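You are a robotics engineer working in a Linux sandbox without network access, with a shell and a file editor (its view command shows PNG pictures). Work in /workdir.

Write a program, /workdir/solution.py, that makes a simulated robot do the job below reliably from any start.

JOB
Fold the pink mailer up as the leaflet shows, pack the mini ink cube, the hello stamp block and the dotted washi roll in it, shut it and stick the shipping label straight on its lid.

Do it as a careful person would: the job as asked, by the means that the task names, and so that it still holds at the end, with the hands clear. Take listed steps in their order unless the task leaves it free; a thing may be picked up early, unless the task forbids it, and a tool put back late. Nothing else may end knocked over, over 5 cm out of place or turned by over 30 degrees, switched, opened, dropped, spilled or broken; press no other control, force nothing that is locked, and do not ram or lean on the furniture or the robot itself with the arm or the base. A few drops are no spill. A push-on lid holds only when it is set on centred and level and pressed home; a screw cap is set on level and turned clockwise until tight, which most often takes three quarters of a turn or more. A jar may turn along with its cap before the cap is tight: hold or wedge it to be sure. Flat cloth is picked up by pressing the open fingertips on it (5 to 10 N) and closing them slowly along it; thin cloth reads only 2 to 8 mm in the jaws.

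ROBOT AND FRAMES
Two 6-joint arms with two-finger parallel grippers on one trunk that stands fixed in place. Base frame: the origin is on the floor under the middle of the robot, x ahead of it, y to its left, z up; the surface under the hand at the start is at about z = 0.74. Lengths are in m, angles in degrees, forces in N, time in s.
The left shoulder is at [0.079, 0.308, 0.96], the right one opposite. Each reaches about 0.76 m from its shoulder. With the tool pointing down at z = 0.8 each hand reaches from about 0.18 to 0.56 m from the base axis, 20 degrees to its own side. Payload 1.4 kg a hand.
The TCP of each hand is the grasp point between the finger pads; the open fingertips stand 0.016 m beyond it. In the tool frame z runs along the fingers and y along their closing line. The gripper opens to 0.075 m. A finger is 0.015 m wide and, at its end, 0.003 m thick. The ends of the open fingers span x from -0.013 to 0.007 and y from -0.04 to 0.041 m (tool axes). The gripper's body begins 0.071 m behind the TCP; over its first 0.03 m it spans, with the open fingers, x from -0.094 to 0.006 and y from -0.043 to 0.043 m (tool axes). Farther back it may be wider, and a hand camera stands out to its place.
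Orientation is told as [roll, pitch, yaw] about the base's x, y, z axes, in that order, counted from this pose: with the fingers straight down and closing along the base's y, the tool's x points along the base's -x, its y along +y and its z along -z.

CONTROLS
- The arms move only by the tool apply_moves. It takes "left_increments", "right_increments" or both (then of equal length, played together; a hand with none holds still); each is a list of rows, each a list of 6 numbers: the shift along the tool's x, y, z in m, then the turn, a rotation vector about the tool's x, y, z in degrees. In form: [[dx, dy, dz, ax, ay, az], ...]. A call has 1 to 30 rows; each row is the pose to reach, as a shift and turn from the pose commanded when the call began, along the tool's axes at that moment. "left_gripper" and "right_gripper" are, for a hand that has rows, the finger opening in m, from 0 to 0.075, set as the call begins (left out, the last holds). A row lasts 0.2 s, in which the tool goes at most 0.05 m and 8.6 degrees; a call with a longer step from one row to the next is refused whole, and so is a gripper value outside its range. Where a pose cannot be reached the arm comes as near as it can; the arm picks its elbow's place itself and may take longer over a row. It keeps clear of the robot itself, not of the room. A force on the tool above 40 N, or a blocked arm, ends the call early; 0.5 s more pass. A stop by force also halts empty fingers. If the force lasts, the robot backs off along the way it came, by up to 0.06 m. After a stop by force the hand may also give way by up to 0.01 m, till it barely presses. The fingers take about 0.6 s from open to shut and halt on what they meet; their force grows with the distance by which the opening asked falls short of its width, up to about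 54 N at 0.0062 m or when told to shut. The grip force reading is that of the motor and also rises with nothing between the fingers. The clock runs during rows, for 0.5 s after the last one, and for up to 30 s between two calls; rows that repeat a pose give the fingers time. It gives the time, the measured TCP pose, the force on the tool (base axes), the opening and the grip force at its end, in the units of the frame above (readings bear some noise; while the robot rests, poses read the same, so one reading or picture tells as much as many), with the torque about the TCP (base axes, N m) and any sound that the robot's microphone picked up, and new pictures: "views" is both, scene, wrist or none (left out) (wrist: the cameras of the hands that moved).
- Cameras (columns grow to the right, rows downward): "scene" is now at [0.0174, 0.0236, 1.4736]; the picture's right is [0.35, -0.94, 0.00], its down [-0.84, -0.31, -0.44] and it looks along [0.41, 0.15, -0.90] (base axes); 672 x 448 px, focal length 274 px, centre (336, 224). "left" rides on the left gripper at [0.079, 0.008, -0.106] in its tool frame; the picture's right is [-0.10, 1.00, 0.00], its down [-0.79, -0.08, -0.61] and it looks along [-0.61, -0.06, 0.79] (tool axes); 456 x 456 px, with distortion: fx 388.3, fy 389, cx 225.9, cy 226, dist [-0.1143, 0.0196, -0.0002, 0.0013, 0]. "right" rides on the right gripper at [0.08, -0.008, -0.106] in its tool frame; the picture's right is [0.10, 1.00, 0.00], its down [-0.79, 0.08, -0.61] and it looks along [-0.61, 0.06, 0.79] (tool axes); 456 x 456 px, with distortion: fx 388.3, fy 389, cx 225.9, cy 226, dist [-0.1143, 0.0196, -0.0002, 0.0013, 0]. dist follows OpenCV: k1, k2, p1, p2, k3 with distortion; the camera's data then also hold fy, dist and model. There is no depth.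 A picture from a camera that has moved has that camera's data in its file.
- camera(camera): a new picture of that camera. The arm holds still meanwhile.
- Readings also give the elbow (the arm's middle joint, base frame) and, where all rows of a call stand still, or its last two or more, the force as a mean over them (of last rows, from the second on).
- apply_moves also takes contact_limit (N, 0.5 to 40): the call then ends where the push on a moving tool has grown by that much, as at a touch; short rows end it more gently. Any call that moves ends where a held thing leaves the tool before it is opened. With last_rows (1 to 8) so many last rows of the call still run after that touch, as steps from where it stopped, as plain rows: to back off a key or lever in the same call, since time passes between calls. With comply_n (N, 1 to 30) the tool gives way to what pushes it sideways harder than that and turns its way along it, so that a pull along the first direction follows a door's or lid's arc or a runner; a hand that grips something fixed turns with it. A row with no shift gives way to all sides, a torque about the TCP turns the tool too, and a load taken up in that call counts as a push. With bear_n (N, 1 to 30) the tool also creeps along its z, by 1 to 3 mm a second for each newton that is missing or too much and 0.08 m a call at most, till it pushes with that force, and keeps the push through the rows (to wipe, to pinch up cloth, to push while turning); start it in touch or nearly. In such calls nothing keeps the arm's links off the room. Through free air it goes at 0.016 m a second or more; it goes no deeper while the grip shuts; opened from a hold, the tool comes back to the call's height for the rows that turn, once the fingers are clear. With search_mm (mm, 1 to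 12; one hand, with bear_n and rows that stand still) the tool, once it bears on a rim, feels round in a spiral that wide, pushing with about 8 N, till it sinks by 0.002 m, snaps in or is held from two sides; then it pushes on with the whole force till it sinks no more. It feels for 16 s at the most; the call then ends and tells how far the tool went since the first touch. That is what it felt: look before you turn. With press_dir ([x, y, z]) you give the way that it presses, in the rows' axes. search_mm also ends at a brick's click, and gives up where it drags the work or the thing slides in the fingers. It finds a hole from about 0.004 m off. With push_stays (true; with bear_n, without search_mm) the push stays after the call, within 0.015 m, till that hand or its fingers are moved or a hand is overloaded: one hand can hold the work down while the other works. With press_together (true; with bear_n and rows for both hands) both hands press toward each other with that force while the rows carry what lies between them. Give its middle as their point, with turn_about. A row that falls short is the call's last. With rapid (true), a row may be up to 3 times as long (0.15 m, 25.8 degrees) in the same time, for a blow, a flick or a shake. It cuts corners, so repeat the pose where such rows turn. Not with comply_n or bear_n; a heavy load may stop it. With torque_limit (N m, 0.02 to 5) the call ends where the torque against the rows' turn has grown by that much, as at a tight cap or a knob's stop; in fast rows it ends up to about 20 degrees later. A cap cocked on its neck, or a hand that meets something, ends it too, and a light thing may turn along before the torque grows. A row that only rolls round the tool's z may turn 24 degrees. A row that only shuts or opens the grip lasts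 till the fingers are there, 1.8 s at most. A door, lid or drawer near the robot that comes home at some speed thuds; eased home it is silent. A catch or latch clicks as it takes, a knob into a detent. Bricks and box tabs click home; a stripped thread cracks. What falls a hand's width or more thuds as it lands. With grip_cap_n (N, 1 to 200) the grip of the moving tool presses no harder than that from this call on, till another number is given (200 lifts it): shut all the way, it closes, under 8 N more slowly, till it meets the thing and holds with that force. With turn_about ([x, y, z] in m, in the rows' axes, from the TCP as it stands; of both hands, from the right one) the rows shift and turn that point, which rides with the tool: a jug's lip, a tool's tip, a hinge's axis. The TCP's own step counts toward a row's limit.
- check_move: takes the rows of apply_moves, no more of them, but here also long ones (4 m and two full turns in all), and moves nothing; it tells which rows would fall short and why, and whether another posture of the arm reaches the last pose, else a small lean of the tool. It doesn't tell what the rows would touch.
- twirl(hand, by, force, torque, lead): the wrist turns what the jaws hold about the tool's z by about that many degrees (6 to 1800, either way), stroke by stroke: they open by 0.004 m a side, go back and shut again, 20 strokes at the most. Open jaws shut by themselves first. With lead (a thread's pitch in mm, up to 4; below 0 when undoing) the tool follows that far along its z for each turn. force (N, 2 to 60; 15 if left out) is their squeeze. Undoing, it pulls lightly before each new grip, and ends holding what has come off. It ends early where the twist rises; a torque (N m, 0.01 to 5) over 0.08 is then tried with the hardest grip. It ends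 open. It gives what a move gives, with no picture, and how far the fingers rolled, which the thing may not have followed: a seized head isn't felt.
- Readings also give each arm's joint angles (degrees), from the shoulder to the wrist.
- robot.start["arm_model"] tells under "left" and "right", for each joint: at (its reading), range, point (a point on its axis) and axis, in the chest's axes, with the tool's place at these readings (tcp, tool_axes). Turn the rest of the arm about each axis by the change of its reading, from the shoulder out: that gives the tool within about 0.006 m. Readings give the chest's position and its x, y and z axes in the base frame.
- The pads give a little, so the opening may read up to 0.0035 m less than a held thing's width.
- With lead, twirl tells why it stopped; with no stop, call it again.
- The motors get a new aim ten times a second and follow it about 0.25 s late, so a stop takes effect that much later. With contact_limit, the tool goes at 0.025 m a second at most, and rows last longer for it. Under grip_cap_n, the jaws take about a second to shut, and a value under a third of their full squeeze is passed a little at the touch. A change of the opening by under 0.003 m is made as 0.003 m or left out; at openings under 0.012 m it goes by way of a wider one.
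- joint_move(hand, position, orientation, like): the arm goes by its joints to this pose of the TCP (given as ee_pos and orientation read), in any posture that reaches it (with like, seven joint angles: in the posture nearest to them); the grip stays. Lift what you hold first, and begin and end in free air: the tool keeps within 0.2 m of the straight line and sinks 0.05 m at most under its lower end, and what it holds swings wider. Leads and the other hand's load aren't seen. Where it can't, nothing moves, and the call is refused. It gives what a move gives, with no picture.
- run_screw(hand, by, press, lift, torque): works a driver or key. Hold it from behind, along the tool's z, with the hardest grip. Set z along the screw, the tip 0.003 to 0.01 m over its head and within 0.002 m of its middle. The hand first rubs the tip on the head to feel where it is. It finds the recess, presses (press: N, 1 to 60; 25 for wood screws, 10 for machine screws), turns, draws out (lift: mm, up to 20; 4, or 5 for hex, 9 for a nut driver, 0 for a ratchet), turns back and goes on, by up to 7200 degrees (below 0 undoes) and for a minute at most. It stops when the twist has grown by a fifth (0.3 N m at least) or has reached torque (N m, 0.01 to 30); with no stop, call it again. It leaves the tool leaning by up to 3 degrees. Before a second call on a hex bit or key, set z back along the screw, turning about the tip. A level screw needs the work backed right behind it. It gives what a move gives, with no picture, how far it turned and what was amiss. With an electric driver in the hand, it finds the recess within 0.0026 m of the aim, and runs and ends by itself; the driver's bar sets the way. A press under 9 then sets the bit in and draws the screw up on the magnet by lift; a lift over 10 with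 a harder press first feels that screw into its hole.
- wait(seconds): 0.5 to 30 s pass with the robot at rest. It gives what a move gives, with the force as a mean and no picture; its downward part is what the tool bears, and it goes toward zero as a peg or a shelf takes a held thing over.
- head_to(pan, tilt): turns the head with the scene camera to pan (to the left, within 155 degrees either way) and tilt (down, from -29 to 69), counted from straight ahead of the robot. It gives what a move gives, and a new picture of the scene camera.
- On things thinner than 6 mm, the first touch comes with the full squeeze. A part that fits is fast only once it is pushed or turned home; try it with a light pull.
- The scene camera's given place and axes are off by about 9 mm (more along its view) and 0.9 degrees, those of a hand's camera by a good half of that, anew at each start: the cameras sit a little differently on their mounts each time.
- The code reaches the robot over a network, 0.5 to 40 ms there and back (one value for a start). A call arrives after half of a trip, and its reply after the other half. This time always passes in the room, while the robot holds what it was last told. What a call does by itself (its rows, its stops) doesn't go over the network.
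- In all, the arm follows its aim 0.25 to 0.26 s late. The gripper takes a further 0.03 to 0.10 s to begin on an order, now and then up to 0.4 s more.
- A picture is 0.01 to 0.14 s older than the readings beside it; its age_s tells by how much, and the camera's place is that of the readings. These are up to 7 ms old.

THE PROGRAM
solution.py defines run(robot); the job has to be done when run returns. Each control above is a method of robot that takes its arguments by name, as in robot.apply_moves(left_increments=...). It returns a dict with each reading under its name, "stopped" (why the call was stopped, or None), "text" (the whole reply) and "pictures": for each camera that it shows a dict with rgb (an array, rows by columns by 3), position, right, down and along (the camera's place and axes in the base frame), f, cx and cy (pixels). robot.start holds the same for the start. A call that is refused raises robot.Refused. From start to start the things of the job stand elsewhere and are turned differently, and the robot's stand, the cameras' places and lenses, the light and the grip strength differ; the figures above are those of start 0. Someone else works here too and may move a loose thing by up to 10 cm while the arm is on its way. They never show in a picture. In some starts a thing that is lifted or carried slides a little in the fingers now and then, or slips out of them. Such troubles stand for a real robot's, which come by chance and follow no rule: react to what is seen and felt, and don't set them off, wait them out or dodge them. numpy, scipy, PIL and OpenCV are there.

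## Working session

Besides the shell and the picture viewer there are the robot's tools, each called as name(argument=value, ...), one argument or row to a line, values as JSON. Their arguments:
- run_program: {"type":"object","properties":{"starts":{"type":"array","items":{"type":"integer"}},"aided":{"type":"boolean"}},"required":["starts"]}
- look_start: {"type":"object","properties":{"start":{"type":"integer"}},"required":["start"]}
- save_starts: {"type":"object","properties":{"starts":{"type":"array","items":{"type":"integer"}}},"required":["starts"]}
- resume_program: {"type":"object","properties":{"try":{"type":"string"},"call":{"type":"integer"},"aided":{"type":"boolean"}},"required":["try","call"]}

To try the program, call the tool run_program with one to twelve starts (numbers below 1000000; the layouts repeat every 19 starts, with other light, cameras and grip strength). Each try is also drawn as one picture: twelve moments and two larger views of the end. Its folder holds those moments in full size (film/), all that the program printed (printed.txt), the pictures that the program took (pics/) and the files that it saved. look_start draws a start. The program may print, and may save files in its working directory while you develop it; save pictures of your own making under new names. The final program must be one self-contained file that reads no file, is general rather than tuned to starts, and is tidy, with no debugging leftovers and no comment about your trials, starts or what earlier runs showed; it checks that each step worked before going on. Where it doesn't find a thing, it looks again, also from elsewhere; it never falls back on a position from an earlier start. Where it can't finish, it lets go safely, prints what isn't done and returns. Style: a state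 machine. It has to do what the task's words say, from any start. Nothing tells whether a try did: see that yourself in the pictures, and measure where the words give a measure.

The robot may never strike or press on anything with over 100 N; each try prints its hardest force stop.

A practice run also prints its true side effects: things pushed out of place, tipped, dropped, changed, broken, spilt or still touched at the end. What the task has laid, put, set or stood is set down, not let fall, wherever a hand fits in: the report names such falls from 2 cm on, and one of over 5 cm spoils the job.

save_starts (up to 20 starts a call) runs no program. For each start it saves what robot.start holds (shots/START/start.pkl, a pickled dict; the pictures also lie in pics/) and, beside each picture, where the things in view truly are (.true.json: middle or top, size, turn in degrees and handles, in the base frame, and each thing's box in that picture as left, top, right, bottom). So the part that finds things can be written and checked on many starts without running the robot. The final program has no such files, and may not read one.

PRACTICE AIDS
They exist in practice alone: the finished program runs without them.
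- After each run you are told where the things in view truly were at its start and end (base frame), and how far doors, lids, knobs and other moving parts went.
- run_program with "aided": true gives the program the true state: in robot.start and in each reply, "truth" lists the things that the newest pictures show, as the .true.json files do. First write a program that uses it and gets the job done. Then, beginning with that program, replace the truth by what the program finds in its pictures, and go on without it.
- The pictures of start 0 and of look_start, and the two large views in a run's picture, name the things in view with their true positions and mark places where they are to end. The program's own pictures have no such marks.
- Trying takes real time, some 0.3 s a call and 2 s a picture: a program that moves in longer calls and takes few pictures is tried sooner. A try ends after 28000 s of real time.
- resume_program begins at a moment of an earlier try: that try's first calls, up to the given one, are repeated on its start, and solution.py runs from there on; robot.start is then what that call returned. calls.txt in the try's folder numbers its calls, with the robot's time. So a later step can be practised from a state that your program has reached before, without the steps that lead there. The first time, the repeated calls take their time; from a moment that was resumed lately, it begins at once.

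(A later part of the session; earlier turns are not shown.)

```bash
cd /workdir && W=250 G='bend_far|lrs' dev/lg 72 257 335 | sed -E 's/ (front|back|lid|flap|lo|lt|li|lfe|lbe|lw|rw)=[^ ]*//g'; dev/py - <<'E'
from ed import *
redef("def roll_side_wall(",'''
def roll_side_wall(hand):
    """Leads the inner wall down over the ears while the outer finger keeps the outer wall up. At last only the
    inner fingertip touches the inner wall, so that this is free to drop when its tab comes over the slot."""
    def go(top, inner, gap, reach, tilt, lift):
        pose = at_side_flap(on_side_flap(89, top, inner, reach), tilt, gap)
        hand.go(pose, push=(0, 0.5, lift), gap=gap, grip_cap_n=45)

    stages = [(74, 18, 43, 31, 20, -2), (80, 35, 39, 31, 10, -3), (85, 52, 35, 33, 1, -3), (90, 62, 31, 37, -3, -2),
              (90, 68, 27, 40, -5, -1)]
    for tilt in (-11, -14, -9):
        stages += [(90, 84, 16, 42, tilt, 1.5), (90, 90, 13, 44, tilt, -5), (90, 90, 9, 44, tilt, -6), (90, 80, 22, 42, tilt, 0)]
    hand.body.clicked = False
    for stage in stages:
        if not hand.body.clicked and hand.astray() < 16:
            go(*stage)
    hand.go(hand.here())
    hand.go(hand.here(), gap=max(30, hand.gap()), grip_cap_n=200)
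    hand.by(0, 0, 65)
    hand.body.arms[hand.name].in_step = False
''')
sub("np.interp(outer, (0, 10, 40, 80), (6, 10, 10, 0))","np.interp(outer, (0, 10, 40, 80), (6, 10, 10, 22))")
redef("    def actual(",'''
    def astray(self):
        """How far the fingertips are from where they were sent."""
        return apart(self.body.pose(self.name), self.body.goal(self.name))[0]
''')
sub("angles = np.linspace(start - 10, 160,","angles = np.linspace(start - 10, 157,")
sub("to 160 degrees","to 157 degrees")
E
dev/build.py dev fail=3 from=72:334
```

```text
[272] tuck_back_ear/bend_far r[72 -114 11] e[-0.2 -1.7 -0.4] F[0 0 0] g0.0 back:90
[273] tuck_back_ear/bend_far r[36 -45 30] e[0.6 1.3 1.3] F[2 0 -1] g0.0 back:89 lid:-2 rbe:166
[275] tuck_back_ear/bend_far r[58 -153 40] e[-1.2 0.4 -1.5] F[0 -0 0] g0.0 back:90 rbe:99
[278] look lrs box [354.4   0.2  -1.6] T355,0,-1 agr 0.98 43/83/302 ro=0(1) rt=1~2(-0) ri=1~2(0) rfe=-1 rbe=92~3(99)
[283] tuck_front_ear/bend_far r[-73 -113 11] e[-0.9 -0.8 -1.8] F[-1 -1 3] g0.0 back:90
[284] tuck_front_ear/bend_far r[-37 -48 18] e[-3.7 -1.8 -3.2] F[-1 -0 1] g0.0 back:89 rfe:161
[286] tuck_front_ear/bend_far r[-56 -143 53] e[-0.3 0.5 0 ] F[0 0 -0] g0.0 rfe:96
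[289] look lrs box [353.8  -0.6  -1.5] T355,0,-1 agr 0.95 38/130/226 ro=1(1) ri=1~2(0) rfe=94~3(96) rbe=93~5
[306] look lrs box [354.   -0.4  -1.3] T355,0,-1 agr 0.96 38/74/269 ro=1(0) rt=26~2(28) ri=1~2(1) rfe=94~5(96) rbe=94~6
[334] look lrs box [354.4  -0.5  -1.2] T355,0,-1 agr 0.78 37/115/131 ro=48(50) rt=92~2(46) ri=17~2(69) rfe=89~4(89) rbe=89~4(89)
```

```bash
cd /workdir && dev/py - <<'E'
from ed import *
redef("def bend_far(",'''
def bend_far(hand, pose, push, start, end, way_in):
    """Leads a small panel from one angle to another, holds it there and lets it spring back."""
    hand.approach(shifted(pose(start - 20), way_in))
    hand.go(shifted(pose(start - 20), 18 * EY), pose(start - 20))
    angles = np.linspace(start - 10, end, int((end - start) / 10) + 2)
    hand.go(*map(pose, angles), push=[push(angle) for angle in angles])
    hand.dwell(8)
    hand.go(*map(pose, range(140, 9, -10)), shifted(pose(0), way_in), speed=80)
''')
sub('hand.angle("back ear"), (0, 35, 30))','hand.angle("back ear"), end, (0, 35, 30))')
sub('hand.angle("front ear") - 2, (0','hand.angle("front ear") - 2, end, (0')
sub('hand.angle("wing") - 5, (-5','hand.angle("wing") - 5, 160, (-5')
sub("def tuck_back_ear(hand):","def tuck_back_ear(hand, end):")
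sub("def tuck_front_ear(hand):","def tuck_front_ear(hand, end):")
sub("        tuck_back_ear(self.worker)\n        self.measure(back=85","        tuck_back_ear(self.worker, 157)\n        self.measure(back=75")
sub("tuck_back_ear(self.worker)","tuck_back_ear(self.worker, 150 + 4 * self.failures)")
sub("tuck_front_ear(self.worker)","tuck_front_ear(self.worker, 154 + 3 * self.failures)")
sub('''        for ear in ("front ear", "back ear"):
            self.tracker.expect(f"{hand.name} {ear}", 89, 2)
        self.measure(outer=90, top=80, inner=94)
''','''        shape = LOCKED_SIDE if self.body.clicked else SPRUNG_SIDE
        for crease, angle in shape.items():
            self.tracker.expect(f"{hand.name} {crease}", angle, 4)
        self.measure(outer=shape["outer"])
''')
sub('''"back ear": 89.5}
''','''"back ear": 89.5}
SPRUNG_SIDE = {**LOCKED_SIDE, "outer": 50, "top": 51, "inner": 62}
''')
E
dev/build.py dev fail=3 from=72:334
```

```text
(no output)
```

resume_program(
  try="072_start1",
  call=334,
  aided=true,
)

```text
start 1: the program ran to its end; ended at 540 s after 54 calls; force stops 1, the hardest at 40 N; side effects: km box front is still touched; km box right side is still touched; km box right inner is still touched; picture: runs/073_start1/film.png
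truly, at the start (base frame, m): pink mailer middle [0.352, 0.001, 0.75], turned -89.0 degrees; mini ink cube middle [0.571, 0.204, 0.758], turned 100.0 degrees; pink mailer inside top [0.356, 0.001, 0.752], turned -89.0 degrees; hello stamp block middle [0.514, 0.273, 0.758], turned 81.0 degrees; dotted washi roll middle [0.395, 0.386, 0.757], turned 137.0 degrees; shipping label middle [0.446, -0.313, 0.824], turned -89.0 degrees; pink mailer right front ear middle [0.277, -0.102, 0.75], turned to -0.0 degrees (shut 90.0, open 0.0); pink mailer front wall middle [0.274, 0.0, 0.75], turned to 0.0 degrees (shut 90.0, open 0.0); pink mailer right outer wall middle [0.353, -0.109, 0.75], turned to 0.0 degrees (shut 90.0, open 0.0); pink mailer right wall top middle [0.354, -0.139, 0.75], turned to -0.0 degrees (shut 90.0, open 0.0); pink mailer right inner wall middle [0.354, -0.168, 0.75], turned to -0.0 degrees (shut 90.0, open 0.0); pink mailer right back ear middle [0.43, -0.1, 0.75], turned to 0.0 degrees (shut 90.0, open 0.0); pink mailer left front ear middle [0.274, 0.102, 0.75], turned to -0.0 degrees (shut 90.0, open 0.0); pink mailer back wall middle [0.43, 0.002, 0.75], turned to -0.0 degrees (shut 90.0, open 0.0); green project mat middle [0.427, 0.002, 0.744], turned -89.0 degrees; pink mailer left inner wall middle [0.35, 0.17, 0.75], turned to -0.0 degrees (shut 90.0, open 0.0)
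truly, at the end (base frame, m): pink mailer middle [0.359, 0.003, 0.751], turned -90.0 degrees; mini ink cube middle [0.593, 0.261, 0.758], turned 90.0 degrees; pink mailer inside top [0.363, 0.003, 0.752], turned -90.0 degrees; hello stamp block middle [0.514, 0.273, 0.758], turned 81.0 degrees; dotted washi roll middle [0.395, 0.386, 0.757], turned 137.0 degrees; shipping label middle [0.447, -0.313, 0.824], turned -89.0 degrees; pink mailer right front ear middle [0.33, -0.077, 0.776], turned to 90.0 degrees (shut 90.0, open 0.0); pink mailer right inner wall middle [0.359, -0.073, 0.78], turned to 110.0 degrees (shut 90.0, open 0.0); pink mailer right outer wall middle [0.359, -0.08, 0.778], turned to 90.5 degrees (shut 90.0, open 0.0); pink mailer right wall top middle [0.359, -0.076, 0.805], turned to 70.0 degrees (shut 90.0, open 0.0); pink mailer left front ear middle [0.33, 0.083, 0.776], turned to 89.4 degrees (shut 90.0, open 0.0); pink mailer front wall middle [0.307, 0.003, 0.777], turned to 89.1 degrees (shut 90.0, open 0.0); pink mailer right back ear middle [0.388, -0.077, 0.776], turned to 89.9 degrees (shut 90.0, open 0.0); pink mailer left wall top middle [0.359, 0.084, 0.804], turned to 79.3 degrees (shut 90.0, open 0.0); pink mailer left inner wall middle [0.359, 0.08, 0.779], turned to 99.8 degrees (shut 90.0, open 0.0); pink mailer left outer wall middle [0.359, 0.087, 0.777], turned to 89.6 degrees (shut 90.0, open 0.0)
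truly, parts that move: pink mailer right front ear turns from 90 (shut) to 0 (open) degrees: -0 at the start, -0 to 161.4 on the way, 90 at the end; pink mailer front wall turns from 90 (shut) to 0 (open) degrees: 0 at the start, 0 to 90.2 on the way, 89.1 at the end; pink mailer right outer wall turns from 90 (shut) to 0 (open) degrees: 0 at the start, 0 to 90.6 on the way, 90.5 at the end; pink mailer right wall top turns from 90 (shut) to 0 (open) degrees: -0 at the start, -0.2 to 85.3 on the way, 70 at the end; pink mailer right inner wall turns from 90 (shut) to 0 (open) degrees: -0 at the start, -0 to 126.5 on the way, 110 at the end; pink mailer right back ear turns from 90 (shut) to 0 (open) degrees: 0 at the start, -9.8 to 166.6 on the way, 89.9 at the end; pink mailer left front ear turns from 90 (shut) to 0 (open) degrees: -0 at the start, -0 to 93.4 on the way, 89.4 at the end; pink mailer back wall turns from 90 (shut) to 0 (open) degrees: -0 at the start, -0 to 89.3 on the way, 88.8 at the end
side_wall: a move was cut short (stopped in row 1 (left hand): the force on the tool passed its limit at 40 N (the readings are from after the stop); the commanded pose is now the measured one)
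side_wall: a move was cut short (out of reach)
side_wall: a move was cut short (out of reach)
```

```bash
cd /workdir && dev/lg 73; W=150 G='roll_side|regain|call' dev/lg 73 240 370
```

```text
334 side_wall right f1;!! side_wall: a move was cut short (stopped in row 1 (left hand): the force on the tool passed its limit at 40 N (the readings are from after the stop); the commanded pose is now the measured one);353 side_wall right f2;!! side_wall: a move was cut short (out of reach);370 side_wall right f3;!! side_wall: a move was cut short (out of reach);387 END None;

[388] end  front:89 back:89 lo:90 lt:79 li:100 lfe:89 ro:90 rt:70 ri:110 rfe:90 rbe:90 :T359,3,0 z1 t0 teal:593,261,9,90 tan:514,273,9,81 purple:395,386,8,137 white:447,-313,75,-89
[339] side_wall/regain_side_wall r[-23 -61 59] e[-1 0.4 0.3] F[0 1 -0] g55.6 ro:86 rt:46 rbe:89
[340] side_wall/roll_side_wall r[-26 -76 46] e[-4 -8 -6.5] F[-0 -0 0] g42.7 ro:72 rt:47 ri:74 rfe:90 rbe:90
[341] side_wall/roll_side_wall r[-27 -71 44] e[-4.1 -2.5 0.3] F[1 0 -5] g38.8 lfe:90 ro:80 rt:38 ri:86 rfe:104 :T355,0,-1 z1 t0
[342] side_wall/roll_side_wall r[-26 -72 30] e[-4 -0.1 -4.1] F[0 -1 -1] g35.0 ro:86 rt:47 ri:99 rfe:89 rbe:89 :T355,0,-1
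[343] side_wall/roll_side_wall r[-26 -75 23] e[-3.9 -0.9 -3 ] F[0 -1 -1] g30.8 ro:88 rt:60
[344] side_wall/roll_side_wall r[-25 -75 21] e[-2.6 -0.7 -1 ] F[0 -1 -1] g26.9 rt:62 ri:100
[345] side_wall/roll_side_wall r[-24 -81 20] e[-2 -2.6 2.7] F[1 -0 -1] g16.1 lfe:89 ro:90 rt:70 ri:110 rfe:90 rbe:90
[346] side_wall/roll_side_wall r[-25 -81 19] e[-2.2 0.7 5.2] F[1 -0 -9] g14.7 
[347] side_wall/roll_side_wall r[-25 -80 20] e[-2.2 -0.6 5.8] F[2 -1 -10] g13.6 rt:68 ri:112 :T355,0,-1 z1 t0
[348] side_wall/roll_side_wall r[-24 -81 20] e[-1.5 -1.8 1.4] F[1 -0 -1] g21.7 ri:107 :T355,0,-1
[349] side_wall/roll_side_wall r[-24 -81 20] e[-1.8 -3 2.4] F[1 -0 -0] g16.8 back:88 rt:70 ri:110 :T355,0,-1 z1 t0
[350] side_wall/roll_side_wall r[-24 -81 20] e[-1.2 0.1 5.3] F[1 -0 -8] g15.7 back:90 rt:69 ri:111 :T356,0,-1
[351] side_wall/roll_side_wall r[-24 -80 20] e[-1.3 -0.8 5.9] F[1 -1 -10] g15.0 rt:68 ri:112
[352] side_wall/roll_side_wall r[-24 -81 18] e[-1.7 -2.1 -0.7] F[0 -0 0] g22.0 ri:107
  call 353 apply_moves {'stopped': 'stopped in row 1 (left hand): the force on the tool passed its limit at 40 N (the readings are from after the stop
[353] side_wall/roll_side_wall r[-25 -82 20] e[0 0 0] F[0 0 0] g16.8 rt:69 ri:111 :T356,-1,-1 z1 t0
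  call 354 joint_move {'stops so far': '1, the hardest at 40 N'}
  call 355 apply_moves {'stops so far': '1, the hardest at 40 N'}
  call 358 apply_moves {'stops so far': '1, the hardest at 40 N'}
[358] side_wall/regain_side_wall r[-23 -61 58] e[-0.7 0.5 -0.7] F[-0 1 1] g55.6 ro:87 rbe:89 :T357,0,-1 z1 t0
  call 359 apply_moves {'stops so far': '1, the hardest at 40 N'}
[359] side_wall/roll_side_wall r[-28 -76 45] e[-5.6 -7.2 -6.6] F[-0 -0 -0] g43.0 ro:72 rt:48 ri:73 rfe:90 rbe:90
  call 360 apply_moves {'stops so far': '1, the hardest at 40 N'}
[360] side_wall/roll_side_wall r[-28 -71 43] e[-5.9 -2.5 -0.1] F[2 0 -5] g38.8 front:90 back:88 ro:80 rt:39 ri:85 rfe:104 :T356,0,-1 z1 t0
  call 361 apply_moves {'stops so far': '1, the hardest at 40 N'}
[361] side_wall/roll_side_wall r[-27 -72 30] e[-5 -0.3 -4.8] F[0 -1 -0] g35.0 lfe:90 ro:86 rt:47 ri:99 rfe:89 rbe:89 :T356,1,-1
  call 362 apply_moves {'stops so far': '1, the hardest at 40 N'}
[362] side_wall/roll_side_wall r[-28 -76 22] e[-5.5 -2.4 -4 ] F[0 -1 -0] g31.1 lfe:89 ro:88 rt:61 :T356,0,-1 z1 t0
  call 363 apply_moves {'stops so far': '1, the hardest at 40 N'}
[363] side_wall/roll_side_wall r[-26 -75 20] e[-3.4 -1 -2.4] F[0 -1 -0] g26.9 rt:63 ri:100
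  call 364 apply_moves {'stops so far': '1, the hardest at 40 N'}
[364] side_wall/roll_side_wall r[-24 -82 19] e[-1.9 -2.9 1.5] F[1 -0 0] g16.4 back:90 ro:90 rt:69 ri:111 rfe:90 rbe:90 :T357,1,-1 z1 t0
  call 365 apply_moves {'stops so far': '1, the hardest at 40 N'}
[365] side_wall/roll_side_wall r[-24 -81 18] e[-1.9 0.5 3.7] F[1 -0 -8] g14.3 rt:68 ri:112 :T357,1,-1
  call 366 apply_moves {'stops so far': '1, the hardest at 40 N'}
[366] side_wall/roll_side_wall r[-24 -80 18] e[-1.9 -0.8 4.2] F[1 -0 -9] g13.6 rt:67 ri:113
  call 367 apply_moves {'stops so far': '1, the hardest at 40 N'}
[367] side_wall/roll_side_wall r[-24 -81 19] e[-1.8 -1.9 0.7] F[1 -0 -1] g21.7 ri:108 :T357,1,-1 z1 t0
  call 368 apply_moves {'stops so far': '1, the hardest at 40 N'}
[368] side_wall/roll_side_wall r[-24 -83 20] e[-1.3 -4.3 2.6] F[1 -0 -0] g16.8 back:88 rt:69 ri:111 :T357,0,-1 z1 t0
  call 369 apply_moves {'stops so far': '1, the hardest at 40 N'}
[369] side_wall/roll_side_wall r[-23 -81 19] e[-0.8 0.2 4.1] F[1 -0 -7] g15.7 back:91 rt:66 ri:113 :T357,1,0
  call 370 apply_moves {'right hand out of reach, approached as far as the arm can': 'row 1 (row 1: the arm would meet the other arm; short by 0.009 m
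[370] side_wall/roll_side_wall r[-23 -82 18] e[0 0 0] F[0 0 0] g15.0 rt:65 ri:114 :T358,1,0 z1 t0
  call 371 joint_move {'stops so far': '1, the hardest at 40 N'}
  call 372 apply_moves {'stops so far': '1, the hardest at 40 N'}
```

```bash
cd /workdir && dev/py - <<'E'
from ed import *
redef("def roll_side_wall(",'''
def roll_side_wall(hand):
    """Leads the inner wall down over the ears while the outer finger keeps the outer wall up. Then the fingers
    bear down on both and cant slowly, so that the tab drops as it comes over the slot."""
    def go(top, inner, gap, reach, tilts, lift):
        if not hand.body.clicked and hand.astray() < 16:
            poses = [at_side_flap(on_side_flap(89, top, inner, reach), tilt, gap) for tilt in np.atleast_1d(tilts)]
            hand.go(*poses, push=(0, 0.5, lift), gap=gap, grip_cap_n=45)

    hand.body.clicked = False
    for stage in ((74, 18, 43, 31, 20, -2), (80, 35, 39, 31, 10, -3), (85, 52, 35, 33, 1, -3), (90, 62, 31, 36, -2, -2)):
        go(*stage)
    for gap in (13, 12, 14):
        go(90, 70, 25, 38, -2, -1)
        go(90, 84, gap, 39, -1, 1.5)
        go(90, 90, gap, 44, np.linspace(-1, -10, 12), -6)
        go(90, 90, gap, 45, np.linspace(-10, -1, 12), -7)
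    hand.go(hand.here())
    hand.go(hand.here(), gap=max(30, hand.gap()), grip_cap_n=200)
    hand.by(0, 0, 65)
    hand.body.arms[hand.name].in_step = False
''')
E
sed -i "s/'truth','taken')/'truth','taken','so far')/" dev/harness.py; dev/build.py dev fail=2 from=72:334
```

```text
(no output)
```

resume_program(
  try="072_start1",
  call=334,
  aided=true,
)

```text
start 1: the program ran to its end; ended at 927 s after 289 calls; force stops 0; side effects: none; picture: runs/074_start1/film.png
truly, at the start (base frame, m): pink mailer middle [0.352, 0.001, 0.75], turned -89.0 degrees; mini ink cube middle [0.571, 0.204, 0.758], turned 100.0 degrees; pink mailer inside top [0.356, 0.001, 0.752], turned -89.0 degrees; hello stamp block middle [0.514, 0.273, 0.758], turned 81.0 degrees; dotted washi roll middle [0.395, 0.386, 0.757], turned 137.0 degrees; shipping label middle [0.446, -0.313, 0.824], turned -89.0 degrees; pink mailer right front ear middle [0.277, -0.102, 0.75], turned to -0.0 degrees (shut 90.0, open 0.0); pink mailer front wall middle [0.274, 0.0, 0.75], turned to 0.0 degrees (shut 90.0, open 0.0); pink mailer right outer wall middle [0.353, -0.109, 0.75], turned to 0.0 degrees (shut 90.0, open 0.0); pink mailer right wall top middle [0.354, -0.139, 0.75], turned to -0.0 degrees (shut 90.0, open 0.0); pink mailer right inner wall middle [0.354, -0.168, 0.75], turned to -0.0 degrees (shut 90.0, open 0.0); pink mailer right back ear middle [0.43, -0.1, 0.75], turned to 0.0 degrees (shut 90.0, open 0.0); pink mailer left front ear middle [0.274, 0.102, 0.75], turned to -0.0 degrees (shut 90.0, open 0.0); pink mailer back wall middle [0.43, 0.002, 0.75], turned to -0.0 degrees (shut 90.0, open 0.0); green project mat middle [0.427, 0.002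, 0.744], turned -89.0 degrees; pink mailer left inner wall middle [0.35, 0.17, 0.75], turned to -0.0 degrees (shut 90.0, open 0.0)
truly, at the end (base frame, m): pink mailer middle [0.404, 0.01, 0.75], turned -179.0 degrees; shipping label middle [0.379, -0.018, 0.807], turned 136.0 degrees; label feeder middle [0.492, -0.312, 0.786], turned -89.0 degrees
truly, parts that move: pink mailer right front ear turns from 90 (shut) to 0 (open) degrees: -0 at the start, -0 to 104.3 on the way, 89.5 at the end; pink mailer front wall turns from 90 (shut) to 0 (open) degrees: 0 at the start, 0 to 90.2 on the way, 88.5 at the end; pink mailer right outer wall turns from 90 (shut) to 0 (open) degrees: 0 at the start, 0 to 90.5 on the way, 89.8 at the end; pink mailer right wall top turns from 90 (shut) to 0 (open) degrees: -0 at the start, -0 to 72.4 on the way, 70.8 at the end; pink mailer right inner wall turns from 90 (shut) to 0 (open) degrees: -0 at the start, -0 to 112.2 on the way, 108 at the end; pink mailer right back ear turns from 90 (shut) to 0 (open) degrees: 0 at the start, 0 to 90 on the way, 89.5 at the end; pink mailer left front ear turns from 90 (shut) to 0 (open) degrees: -0 at the start, -0 to 89.4 on the way, 89.4 at the end; pink mailer back wall turns from 90 (shut) to 0 (open) degrees: -0 at the start, -0 to 91.4 on the way, 91.4 at the end
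The mailer is folded, packed, shut and labelled.
```

```bash
cd /workdir && dev/lg 74; W=150 G='roll_side|regain|call' dev/lg 74 344 360
```

```text
334 side_wall right f1;362 pack;398 pack;429 pack;460 pack;465 wing;485 wing;511 tuck_flap;527 shut;563 take_label;579 lay_label;593 press_label;620 finish;!! The mailer is folded, packed, shut and labelled.;622 END None;

[623] end  :T404,10,-89 white:379,-18,58,136 t3
[344] side_wall/roll_side_wall r[-26 -76 21] e[-3.9 -0.3 -1.2] F[1 -1 -1] g24.8 ro:89 rt:62 ri:101
[345] side_wall/roll_side_wall r[-24 -78 19] e[-2 0.5 0.5] F[0 -0 1] g12.9 ro:90 rt:69 ri:107 rfe:90 rbe:90
[346] side_wall/roll_side_wall r[-25 -81 7] e[-2.4 0.7 -7.3] F[-1 -1 -2] g14.3 front:89 rt:72 ri:108
  call 347 apply_moves {'stopped': 'stopped in row 8 (right hand): the held thing left the tool; the commanded pose is now the measured one', 'stopped
[348] side_wall/roll_side_wall r[-23 -80 6] e[-0.9 2 -6.1] F[-2 -1 -2] g13.3 
[349] side_wall/roll_side_wall r[-27 -84 17] e[-5 -8.8 -5.5] F[-0 0 1] g25.2 ri:107
[350] side_wall/roll_side_wall r[-23 -79 20] e[-0.8 -1.7 1.1] F[0 0 0] g12.3 rt:71 ri:108 :T355,-1,-1
[351] side_wall/roll_side_wall r[-26 -80 8] e[-3.6 0.8 -5.7] F[-0 -1 -3] g12.3 ri:109 :T356,0,-1 z1 t0
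[352] side_wall/roll_side_wall r[-25 -79 6] e[-2.6 2.2 -6.4] F[-1 -2 -2] g11.9 rt:68 ri:112 :T355,-1,-1
[353] side_wall/roll_side_wall r[-26 -76 19] e[-3.6 -0.7 -3.8] F[0 -1 1] g24.8 ro:89 rt:65 ri:101 rbe:89
[354] side_wall/roll_side_wall r[-24 -78 20] e[-1.8 0.8 1.8] F[1 -0 -0] g13.3 ro:90 rt:69 ri:106 rbe:90
[355] side_wall/roll_side_wall r[-26 -81 7] e[-3.5 1.6 -6.8] F[-0 -1 -2] g14.0 rt:71 ri:109 :T355,0,-1
[356] side_wall/roll_side_wall r[-24 -80 6] e[-1.9 2.6 -6.4] F[-1 -2 -2] g13.3 rt:72 :T355,-1,-1
[357] side_wall/roll_side_wall r[-22 -79 10] e[0.4 3.2 -1.8] F[-1 -1 2] g13.3 rt:71 ri:108
[358] side_wall/roll_side_wall r[-22 -79 10] e[0 3.7 -2.1] F[-1 -1 2] g30.1 
[359] side_wall/roll_side_wall r[-24 -82 75] e[-1.9 0.6 -2.2] F[-0 -0 1] g30.1 
```

```bash
cd /workdir && W=150 G='pick|carry|put_down|find|call' dev/lg 74 362 465 | sed -E 's/\(array\(//; s/  +/ /g' | grep -v "find.* s " | cut -c1-130;  G='find' dev/lg 74 460 465 | sed -E 's/\(array\(//; s/  +/ /g'
```

```text
[373] pick/travel l[30 383 41] e[-1.3 -1.6 -2.6] F[-2 0 3] g74.9 front:89 back:90
[374] find purple l [394.8 387.8 -11.1] [395., 386., 8.]), 137.0, 0)
[375] pack/pick l[27 388 27] e[-2.4 -1.4 -1.8] F[1 0 -0] g59.2 lo:89
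[376] pack/pick l[28 388 6] e[-2 -1.4 -1.5] F[0 0 -0] g59.2 
[377] pick/settle l[28 388 6] e[-1.7 -1 -1.6] F[0 -0 0] g59.2 
[378] pick/settle l[32 391 9] e[1.7 1.7 1.9] F[1 -0 -1] g59.2 
[379] pick/settle l[28 389 6] e[-2 -0.2 -1.6] F[0 -0 0] g59.2 
[380] pack/pick l[27 388 4] e[-3.2 -1.2 -3.3] F[-0 -0 1] g39.9 purple:396,384,9,138
[381] pick/carry l[30 390 15] e[0.2 1.1 -0.6] F[-1 -0 1] g39.9 purple:399,386,19,138 t1
[382] pack/carry l[30 390 36] e[0.5 0.6 0.5] F[0 -0 -0] g39.9 purple:399,386,40,138 t1
[383] pack/carry l[21 175 32] e[-1 0.4 -3.3] F[-2 1 4] g39.9 purple:384,173,36,137 t1
[384] pack/carry l[21 125 75] e[-1.1 0.3 -1.8] F[-0 0 1] g39.9 purple:383,124,79,137 t1
[387] pack/carry l[20 8 75] e[-1.8 1.7 -2.1] F[0 -0 0] g39.9 lo:90 purple:380,6,78,137 t1
[388] pack/carry l[24 9 31] e[-1.9 3.1 -2.2] F[-0 -0 0] g39.9 purple:384,7,35,137 t1
[389] pack/carry l[26 9 27] e[-2.4 3.3 -3 ] F[-0 -0 1] g39.9 :T356,-1,-1 purple:385,8,31,137 t1
[390] pack/carry l[24 10 11] e[-3.9 3.5 -2.7] F[1 -0 -0] g39.9 :T357,-1,-2 purple:384,8,15,137 t1
[391] put_down/settle l[28 8 12] e[0.1 2.4 -2.4] F[-1 -0 1] g39.9 :T358,-1,-2 purple:387,7,15,137 t1
[392] put_down/settle l[27 6 13] e[-0.6 -0.1 -1.4] F[-0 0 0] g39.9 purple:387,5,15,137 t1
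[393] put_down/settle l[27 7 13] e[-1.3 0.7 -1.1] F[0 0 -0] g39.9 purple:386,5,15,136 t1
[394] pack/put_down l[26 7 9] e[-1.8 1.2 -1.4] F[1 -0 -2] g39.9 purple:386,6,12,136 t1
[395] pack/put_down l[28 8 9] e[-0.1 2.2 -0.9] F[0 -0 -0] g39.9 purple:387,6,12,137 t1
[396] pack/put_down l[27 8 9] e[-1 1.6 -1.3] F[0 -0 -0] g47.9 purple:387,6,11,137
[397] pack/put_down l[28 6 31] e[0.1 0.1 -0.9] F[-0 0 1] g47.9 
[398] pack/put_down l[19 6 83] e[-0.9 0.4 -1.6] F[0 0 0] g47.9 
[404] pick/travel l[221 271 43] e[-0.5 1.3 1.1] F[0 0 -0] g74.9 
[405] find teal l [591.1 260.6 -0.1] [593., 261., 9.]), 90.0, 0)
[406] pack/pick l[222 271 26] e[-1.5 -0.7 -1.5] F[0 -0 0] g59.8 lo:89
[407] pack/pick l[222 272 7] e[-1.1 -0.5 0.9] F[0 -0 -1] g59.8 
[408] pick/settle l[221 273 4] e[-2 1.2 -1.9] F[0 -0 0] g59.8 
[409] pick/settle l[226 271 7] e[2.3 -0.7 1.4] F[-0 -0 -0] g59.8 
[410] pick/settle l[220 274 3] e[-3.4 1.9 -2.2] F[0 -0 0] g59.8 
[411] pack/pick l[220 274 3] e[-3.6 1.8 -2.8] F[0 -0 0] g41.6 teal:593,263,9,90
[412] pick/carry l[219 274 7] e[-4.1 2.1 -7.1] F[-0 -0 2] g41.6 teal:593,263,13,90
[413] pack/carry l[219 274 29] e[-3.8 1.7 -4.7] F[-0 -0 1] g41.6 teal:593,263,35,90
[414] pack/carry l[-25 176 32] e[-2 0.9 -1.6] F[-0 0 1] g41.6 front:89 teal:343,175,38,87
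[415] pack/carry l[-24 125 75] e[-1.1 0.2 -0.3] F[0 0 -0] g41.6 teal:342,124,80,87
[418] pack/carry l[-25 27 74] e[-1.9 -0.6 -1.2] F[0 0 0] g41.6 lo:90 lfe:89 teal:338,27,80,87
[419] pack/carry l[-21 30 29] e[-2.5 2 -2.4] F[-0 -0 1] g41.6 teal:342,30,35,87
[420] pack/carry l[-17 28 29] e[0.5 -0.4 0.2] F[-0 -0 0] g41.6 teal:347,27,34,87
[421] pack/carry l[-18 28 12] e[-0.8 0.4 -0.8] F[-0 -0 0] g41.6 teal:346,28,17,87
[422] put_down/settle l[-18 30 11] e[-0.8 2.2 -1.7] F[-0 -0 1] g41.6 teal:345,30,16,87 purple:387,6,11,136
[423] put_down/settle l[-18 30 12] e[-1.4 2.5 -0.1] F[0 -0 -1] g41.6 teal:345,30,17,87 t1
[424] put_down/settle l[-18 28 13] e[-0.8 -0.3 0.4] F[0 0 -0] g41.6 teal:345,28,18,87
[425] pack/put_down l[-22 31 6] e[-4.7 3.5 -1.9] F[1 -0 -2] g41.6 teal:342,31,12,87
[426] pack/put_down l[-22 31 7] e[-4.8 3.5 -1.8] F[1 -0 -0] g41.6 
[427] pack/put_down l[-20 32 7] e[-2.9 4 -1 ] F[1 -0 -1] g48.6 
[428] pack/put_down l[-17 29 30] e[0.3 0.9 -0.4] F[-0 -0 0] g48.6 
[429] pack/put_down l[-25 29 82] e[-0.5 0.6 -1 ] F[0 0 0] g48.6 
[435] pick/travel l[141 275 43] e[1.2 0.2 1.3] F[-0 0 -0] g74.5 back:90
[436] find tan l [513.4 274.1 80.3] [514., 273., 9.]), 81.0, 0)
[437] pack/pick l[139 279 27] e[-1.4 0.3 -0.6] F[0 -0 0] g59.8 
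[438] pack/pick l[139 280 5] e[-1.8 1.5 -1 ] F[0 -0 0] g50.8 
[439] pick/settle l[141 280 5] e[0.3 0.7 -1.1] F[-0 0 0] g50.8 
[440] pick/settle l[141 278 5] e[0.2 -0.5 -0.7] F[-0 0 0] g50.8 
[441] pick/settle l[141 279 6] e[0.4 -0.4 0.2] F[-0 0 0] g50.8 
[442] pack/pick l[142 279 7] e[1.2 0.1 0.9] F[-0 0 -0] g33.6 tan:515,273,10,81
[443] pick/carry l[140 279 10] e[-0.9 -0.4 -3.6] F[-0 0 1] g33.6 tan:513,273,14,81
[444] pack/carry l[139 279 29] e[-1.9 -0.1 -4.8] F[-0 0 2] g33.6 tan:512,273,32,81
[445] pack/carry l[-20 175 33] e[-2.4 0.5 -0.7] F[1 0 -0] g33.6 front:89 tan:344,175,36,178
[446] pack/carry l[-19 126 76] e[-1.1 0.9 -0.1] F[0 -0 -0] g33.6 tan:343,125,79,178
[449] pack/carry l[-19 -33 75] e[-0.9 0.3 -1 ] F[0 0 0] g33.6 lo:89 tan:337,-33,78,178
[450] pack/carry l[-15 -32 32] e[-1.4 0.6 -0.1] F[0 -0 -0] g33.6 tan:341,-33,35,178
[451] pack/carry l[-13 -35 30] e[-0.6 -1.8 1.1] F[0 0 -0] g33.6 tan:344,-35,33,178 t1
[452] pack/carry l[-14 -34 12] e[-1.6 -1.2 -0.5] F[0 0 0] g33.6 tan:343,-34,15,178
[453] put_down/settle l[-13 -31 10] e[-1.5 2.3 -2.2] F[-0 -0 1] g33.6 tan:342,-31,13,178
[454] put_down/settle l[-13 -30 11] e[-1.2 2.9 -1.2] F[-0 -0 0] g33.6 tan:342,-31,14,178
[455] put_down/settle l[-11 -35 14] e[1.1 -1.6 1.7] F[0 0 -1] g33.6 tan:345,-35,17,178
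[456] pack/put_down l[-13 -32 9] e[-1.2 0.6 0.9] F[1 -0 -2] g33.6 tan:343,-32,12,178
[457] pack/put_down l[-13 -32 9] e[-1.1 1.1 0.8] F[1 -0 -1] g33.6 
[458] pack/put_down l[-12 -31 9] e[-0.5 1.5 0.9] F[0 -0 -1] g40.6 
[459] pack/put_down l[-12 -33 29] e[0.1 -0.3 -1.2] F[-0 0 1] g40.6 
[460] pack/put_down l[-21 -32 81] e[-1 1.2 -2.8] F[-0 0 1] g40.6 
[465] find purple s [378.4 3.4 -7.8] [387., 6., 11.]), 136.0, 0)
[465] find purple s [377. 3.4 -8.5] [387., 6., 11.]), 136.0, 0)
[465] find teal s [342.5 31.5 -2.8] [342., 31., 12.]), 87.0, 0)
[465] find teal s [341.3 31.3 -2.4] [342., 31., 12.]), 87.0, 0)
[465] find tan s [342.8 -32.4 -1.2] [343., -32., 12.]), 178.0, 0)
[465] find tan s [341.6 -32.2 -1.1] [343., -32., 12.]), 178.0, 0)
```

```bash
cd /workdir && W=150 G='bend_far|fold_tuck|press_on|steer|label|call|lrs' dev/lg 74 465 623 | grep -v 'let_go' | sed -E 's/ (front|lo|lt|li|lfe|lbe|ro|rt|ri|rfe|rbe)=[^ ]*//g; s/^(\[[0-9]+\]) [a-z_]+\//\1 /' | cut -c1-130
```

```text
[479] bend_far r[73 -103 103] e[-0.2 -0.5 1.1] F[0 0 -0] g0.0 lbe:89
[480] bend_far r[40 -39 105] e[3.3 0.6 2.3] F[1 0 1] g0.0 back:87 lid:-5 rw:154
[482] bend_far r[54 -148 110] e[-0.3 0.8 -1 ] F[-0 -0 0] g0.0 back:88 rw:92
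[485] look lrs box [358.7  -1.6  -2.7] T359,-1,-3 agr 0.69 36/142/274 back=89(88) lid=-2(-2) flap=-1
[505] bend_far l[72 104 101] e[-0.6 0.3 -1 ] F[0 0 0] g0.0 back:91 lo:90
[506] bend_far l[41 38 107] e[4.7 -1.5 4.3] F[0 -0 1] g0.0 back:87 lid:-6 lt:80 lw:155 :T360,-1,-3 tan:344,-33,12,177 purple:388,5
[508] bend_far l[55 150 112] e[1 0.9 0.8] F[-0 -1 -0] g0.0 back:88 lw:92
[511] look lrs box [359.4  -0.5  -4.1] T360,-1,-3 agr 0.76 155/38/319 back=89(88) lid=-4 flap=-2
[515] fold_tuck_flap l[49 42 171] e[-2.7 -0.2 -1.7] F[0 0 0] g39.9 
[519] pinch l[51 43 173] e[-0.7 0.9 -0.1] F[0 -0 -0] g2.4 back:89 lid:2
[520] fold_tuck_flap l[59 43 158] e[-1.2 0.4 0.4] F[2 -1 -1] g2.4 back:85 lid:-6 flap:79
[522] fold_tuck_flap l[54 42 168] e[-0.3 0.3 0.1] F[0 -1 -0] g2.4 back:87 lid:-4 flap:44 teal:344,31,12,86
[523] fold_tuck_flap l[54 42 169] e[-0.1 0.3 0.7] F[1 -1 -1] g36.4 back:88 lid:-1
[524] fold_tuck_flap l[54 97 168] e[-0.5 0.3 0.4] F[1 -1 -1] g36.4 
[527] look lrs box [359.1   0.   -3.6] T360,-1,-3 agr 0.77 67/38/350 back=89(88) lid=-3(-1) flap=48~3(44)
[537] press_on r[-17 -81 61] e[-1.6 -0.9 -0.6] F[0 1 -0] g0.0 
[541] press_on r[-18 -83 54] e[-2.5 -3.2 -2.2] F[0 1 -2] g0.0 
[542] press_on r[-39 -120 0] e[-24.3 -39.9 -56.3] F[0 -2 -2] g0.0 
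[547] steer_lid l[55 -6 195] e[1.1 -0.2 -1 ] F[-0 0 1] g36.4 back:89
[551] steer_lid l[-10 -8 92] e[24 -2.7 24 ] F[2 -0 -3] g36.0 back:92 lid:44 flap:133 :T363,-1,-2 tan:345,-33,12,177 purple:390,5,1
[552] steer_lid l[-31 -8 74] e[6.4 -2.5 2.3] F[-1 1 -2] g36.7 lid:71 flap:103 :T361,-1,-2 teal:343,31,12,86 tan:343,-33,12,177 pur
[553] steer_lid l[-34 -7 72] e[11.1 -1.7 2.9] F[-2 1 -1] g51.8 front:89 lid:69 flap:102 :T361,-1,-2 z1 t0 teal:342,31,12,86 tan:34
[554] steer_lid l[-37 -7 63] e[9.8 -1.2 2 ] F[-2 1 -2] g51.8 front:88 back:91 lid:78 flap:99 :T360,-1,-3 teal:342,32,12,86 tan:343
[555] steer_lid l[-41 -4 50] e[5.7 0.8 -1.6] F[-2 1 -1] g51.8 back:92 lid:90 flap:89 purple:387,6,11,136
[556] steer_lid l[-42 -4 49] e[4.8 1.6 -3.2] F[-2 1 -4] g51.8 lid:91 flap:88
[557] steer_lid l[-42 -3 48] e[4.9 2.1 -3.6] F[-2 1 -10] g51.8 
[559] steer_lid l[-43 -3 48] e[4.1 2 -4 ] F[-2 1 4] g51.8 
[560] steer_lid l[-46 -4 90] e[0.7 1.5 -1.3] F[-0 -0 1] g51.4 lo:89
[563] look lrs box [358.4  -2.2  -3.9] T360,-1,-3 agr 0.67 95/88/132 back=89(91) lid=95~3(91) flap=90~4(88)
== 563 take_label left f0 t=828.2
[568] travel r[61 -307 130] e[-0.5 0.3 0.3] F[1 -0 -1] g30.1 
[569] travel r[60 -308 109] e[-1.7 -1.1 -1.1] F[0 0 0] g30.1 
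[571] take_label r[71 -306 72] e[-2.4 -0.5 -3.5] F[-1 1 2] g30.1 
[572] settle r[74 -306 75] e[0.8 -0.4 -0.3] F[-2 1 2] g30.1 
[573] settle r[74 -306 77] e[1.2 0.1 2.1] F[1 -1 -1] g30.1 
[574] settle r[71 -306 71] e[-2.4 -0.1 -4.2] F[-1 0 2] g30.1 
[575] take_label r[85 -306 80] e[-0.7 -0.5 -0.9] F[-1 1 1] g30.1 white:447,-313,76,-89
[576] take_label r[81 -306 76] e[-3.4 -0.4 -1.8] F[2 -1 -1] g16.1 white:447,-313,77,-89
[577] take_label r[85 -304 85] e[2.8 1 8.2] F[5 -2 -6] g0.3 white:451,-313,85,-89
[578] take_label r[85 -305 85] e[2.8 0.7 8.1] F[5 -2 -6] g0.3 
[579] take_label r[96 -305 155] e[0.5 -0.9 0.4] F[-0 0 0] g0.3 white:452,-314,135,-89 t53
== 579 lay_label right f0 t=854.1
[580] lay_label r[2 -20 116] e[-1.2 -0.4 -0.4] F[1 -0 -0] g0.3 white:376,-25,97,-93 t54
[581] settle r[3 -20 115] e[0.3 -0.2 -1.2] F[-1 0 1] g0.3 white:377,-25,96,-93 t53
[582] settle r[3 -19 115] e[0.2 0.7 -1.5] F[-1 0 1] g0.3 white:377,-24,95,-93 t53
[583] settle r[3 -22 115] e[-0.4 -2.3 -1.1] F[-0 0 0] g0.3 white:376,-27,95,-93 t53
[586] look lrs box [358.4   0.9  -2.9] T361,1,-2 agr 0.94 342/166/156 back=89(91) lid=93(91) flap=84(88) l
[587] lay_label r[3 -22 106] e[0.2 -1.8 -0.7] F[0 0 0] g0.3 lo:90 :T361,1,-2 white:378,-24,86,-92 t53
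[588] settle r[1 -22 104] e[-1.7 -1.8 -2.3] F[1 0 0] g0.3 white:377,-24,85,-92 t51
[589] settle r[3 -20 105] e[0.1 0.1 -1 ] F[-1 0 0] g0.3 white:377,-21,85,-92 t53
[590] settle r[3 -20 106] e[-0 -0.2 -0.3] F[-0 0 0] g0.3 white:378,-22,86,-92 t53
[591] lay_label r[-19 -21 66] e[-0.1 -1 0 ] F[0 0 -0] g0.3 white:366,-22,66,-92 t1
[592] lay_label r[-23 -21 62] e[-0.4 -1 -0.6] F[0 0 -0] g10.1 :T358,0,-4 white:360,-23,62,-94 t3
[593] lay_label r[-63 -21 90] e[-0.2 -1.1 -2.7] F[-0 0 1] g10.1 flap:89 :T310,-5,-26 white:311,-31,76,-116 t57
== 593 press_label right f0 t=870.9
[599] press_label r[26 -8 71] e[-6.4 12.1 8.9] F[1 -1 -1] g0.3 lid:91 flap:89 white:379,-23,67,114 t2
[600] press_label r[27 -3 71] e[-5.2 -0 8.8] F[-0 2 -4] g0.3 flap:88 white:385,-23,68,114 t2
[601] press_label r[30 -24 69] e[-1.7 13.1 7.1] F[0 -1 -0] g0.3 white:367,-36,67,113 t3
[602] press_label r[24 -20 68] e[4.6 0.4 5.8] F[-2 2 -4] g0.3 white:369,-29,67,113 t3
[603] press_label r[19 -8 67] e[-0.1 -5.4 4.8] F[-1 3 -4] g0.3 lid:90 flap:89 white:377,-20,68,114 t2
[604] press_label r[20 -30 66] e[0.4 6.5 4.2] F[-0 -0 -1] g0.3 lid:91 white:356,-30,67,113 t2
[605] press_label r[10 -21 66] e[3.6 -1.1 3.7] F[-1 2 -3] g0.3 flap:88 white:361,-17,68,114 t2
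[606] press_label r[6 -9 65] e[-0.3 -6 2.7] F[-1 2 -3] g0.3 white:370,-9,67,114 t2
[607] press_label r[6 -29 65] e[-0.2 8.1 3.1] F[0 -1 1] g0.3 white:352,-17,67,113 t3
[608] press_label r[-3 -20 66] e[3.7 0.2 3.9] F[-1 1 -3] g0.3 flap:89 white:356,-5,68,114 t2
[609] press_label r[-7 -8 65] e[-0.5 -5 2.7] F[-1 2 -3] g0.3 flap:88 white:366,3,67,115 t2
[610] press_label r[-6 -28 64] e[0.4 8.6 2.2] F[0 -2 1] g0.3 white:347,-6,67,114 t3
[611] press_label r[-14 -22 63] e[5.3 -1.8 1.4] F[-1 1 -2] g0.3 white:350,4,68,114 t2
[612] press_label r[-20 -5 67] e[-0.7 -2.4 5.3] F[-1 2 -3] g0.3 lid:90 flap:89 white:362,16,70,115 t10
[613] press_label r[-19 -32 62] e[0.1 4.8 0.1] F[0 -1 1] g0.3 lid:91 flap:88 white:337,4,67,114 t2
[614] press_label r[-28 -22 63] e[3.6 -1.8 1 ] F[-1 1 -1] g0.3 white:343,16,68,114 t3
[615] press_label r[-33 -8 61] e[-1.4 -5.2 -0.9] F[-0 1 -1] g0.3 white:354,26,67,115 t2
[616] press_label r[-31 -31 61] e[0.6 6 -1.1] F[1 -2 2] g0.3 white:333,15,67,114 t2
[617] press_label r[-28 -41 96] e[4.4 -3.8 -6 ] F[-0 -0 1] g0.3 lid:86 flap:94 white:337,14,89,115 t87
[620] look lrs box [ 391.    39.7 -109.1] T388,40,-110 z6 t3 agr 0.70 200/160/373 back=89(91) lid=83(86) flap=88~3(94)
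!! The mailer is folded, packed, shut and labelled.
```

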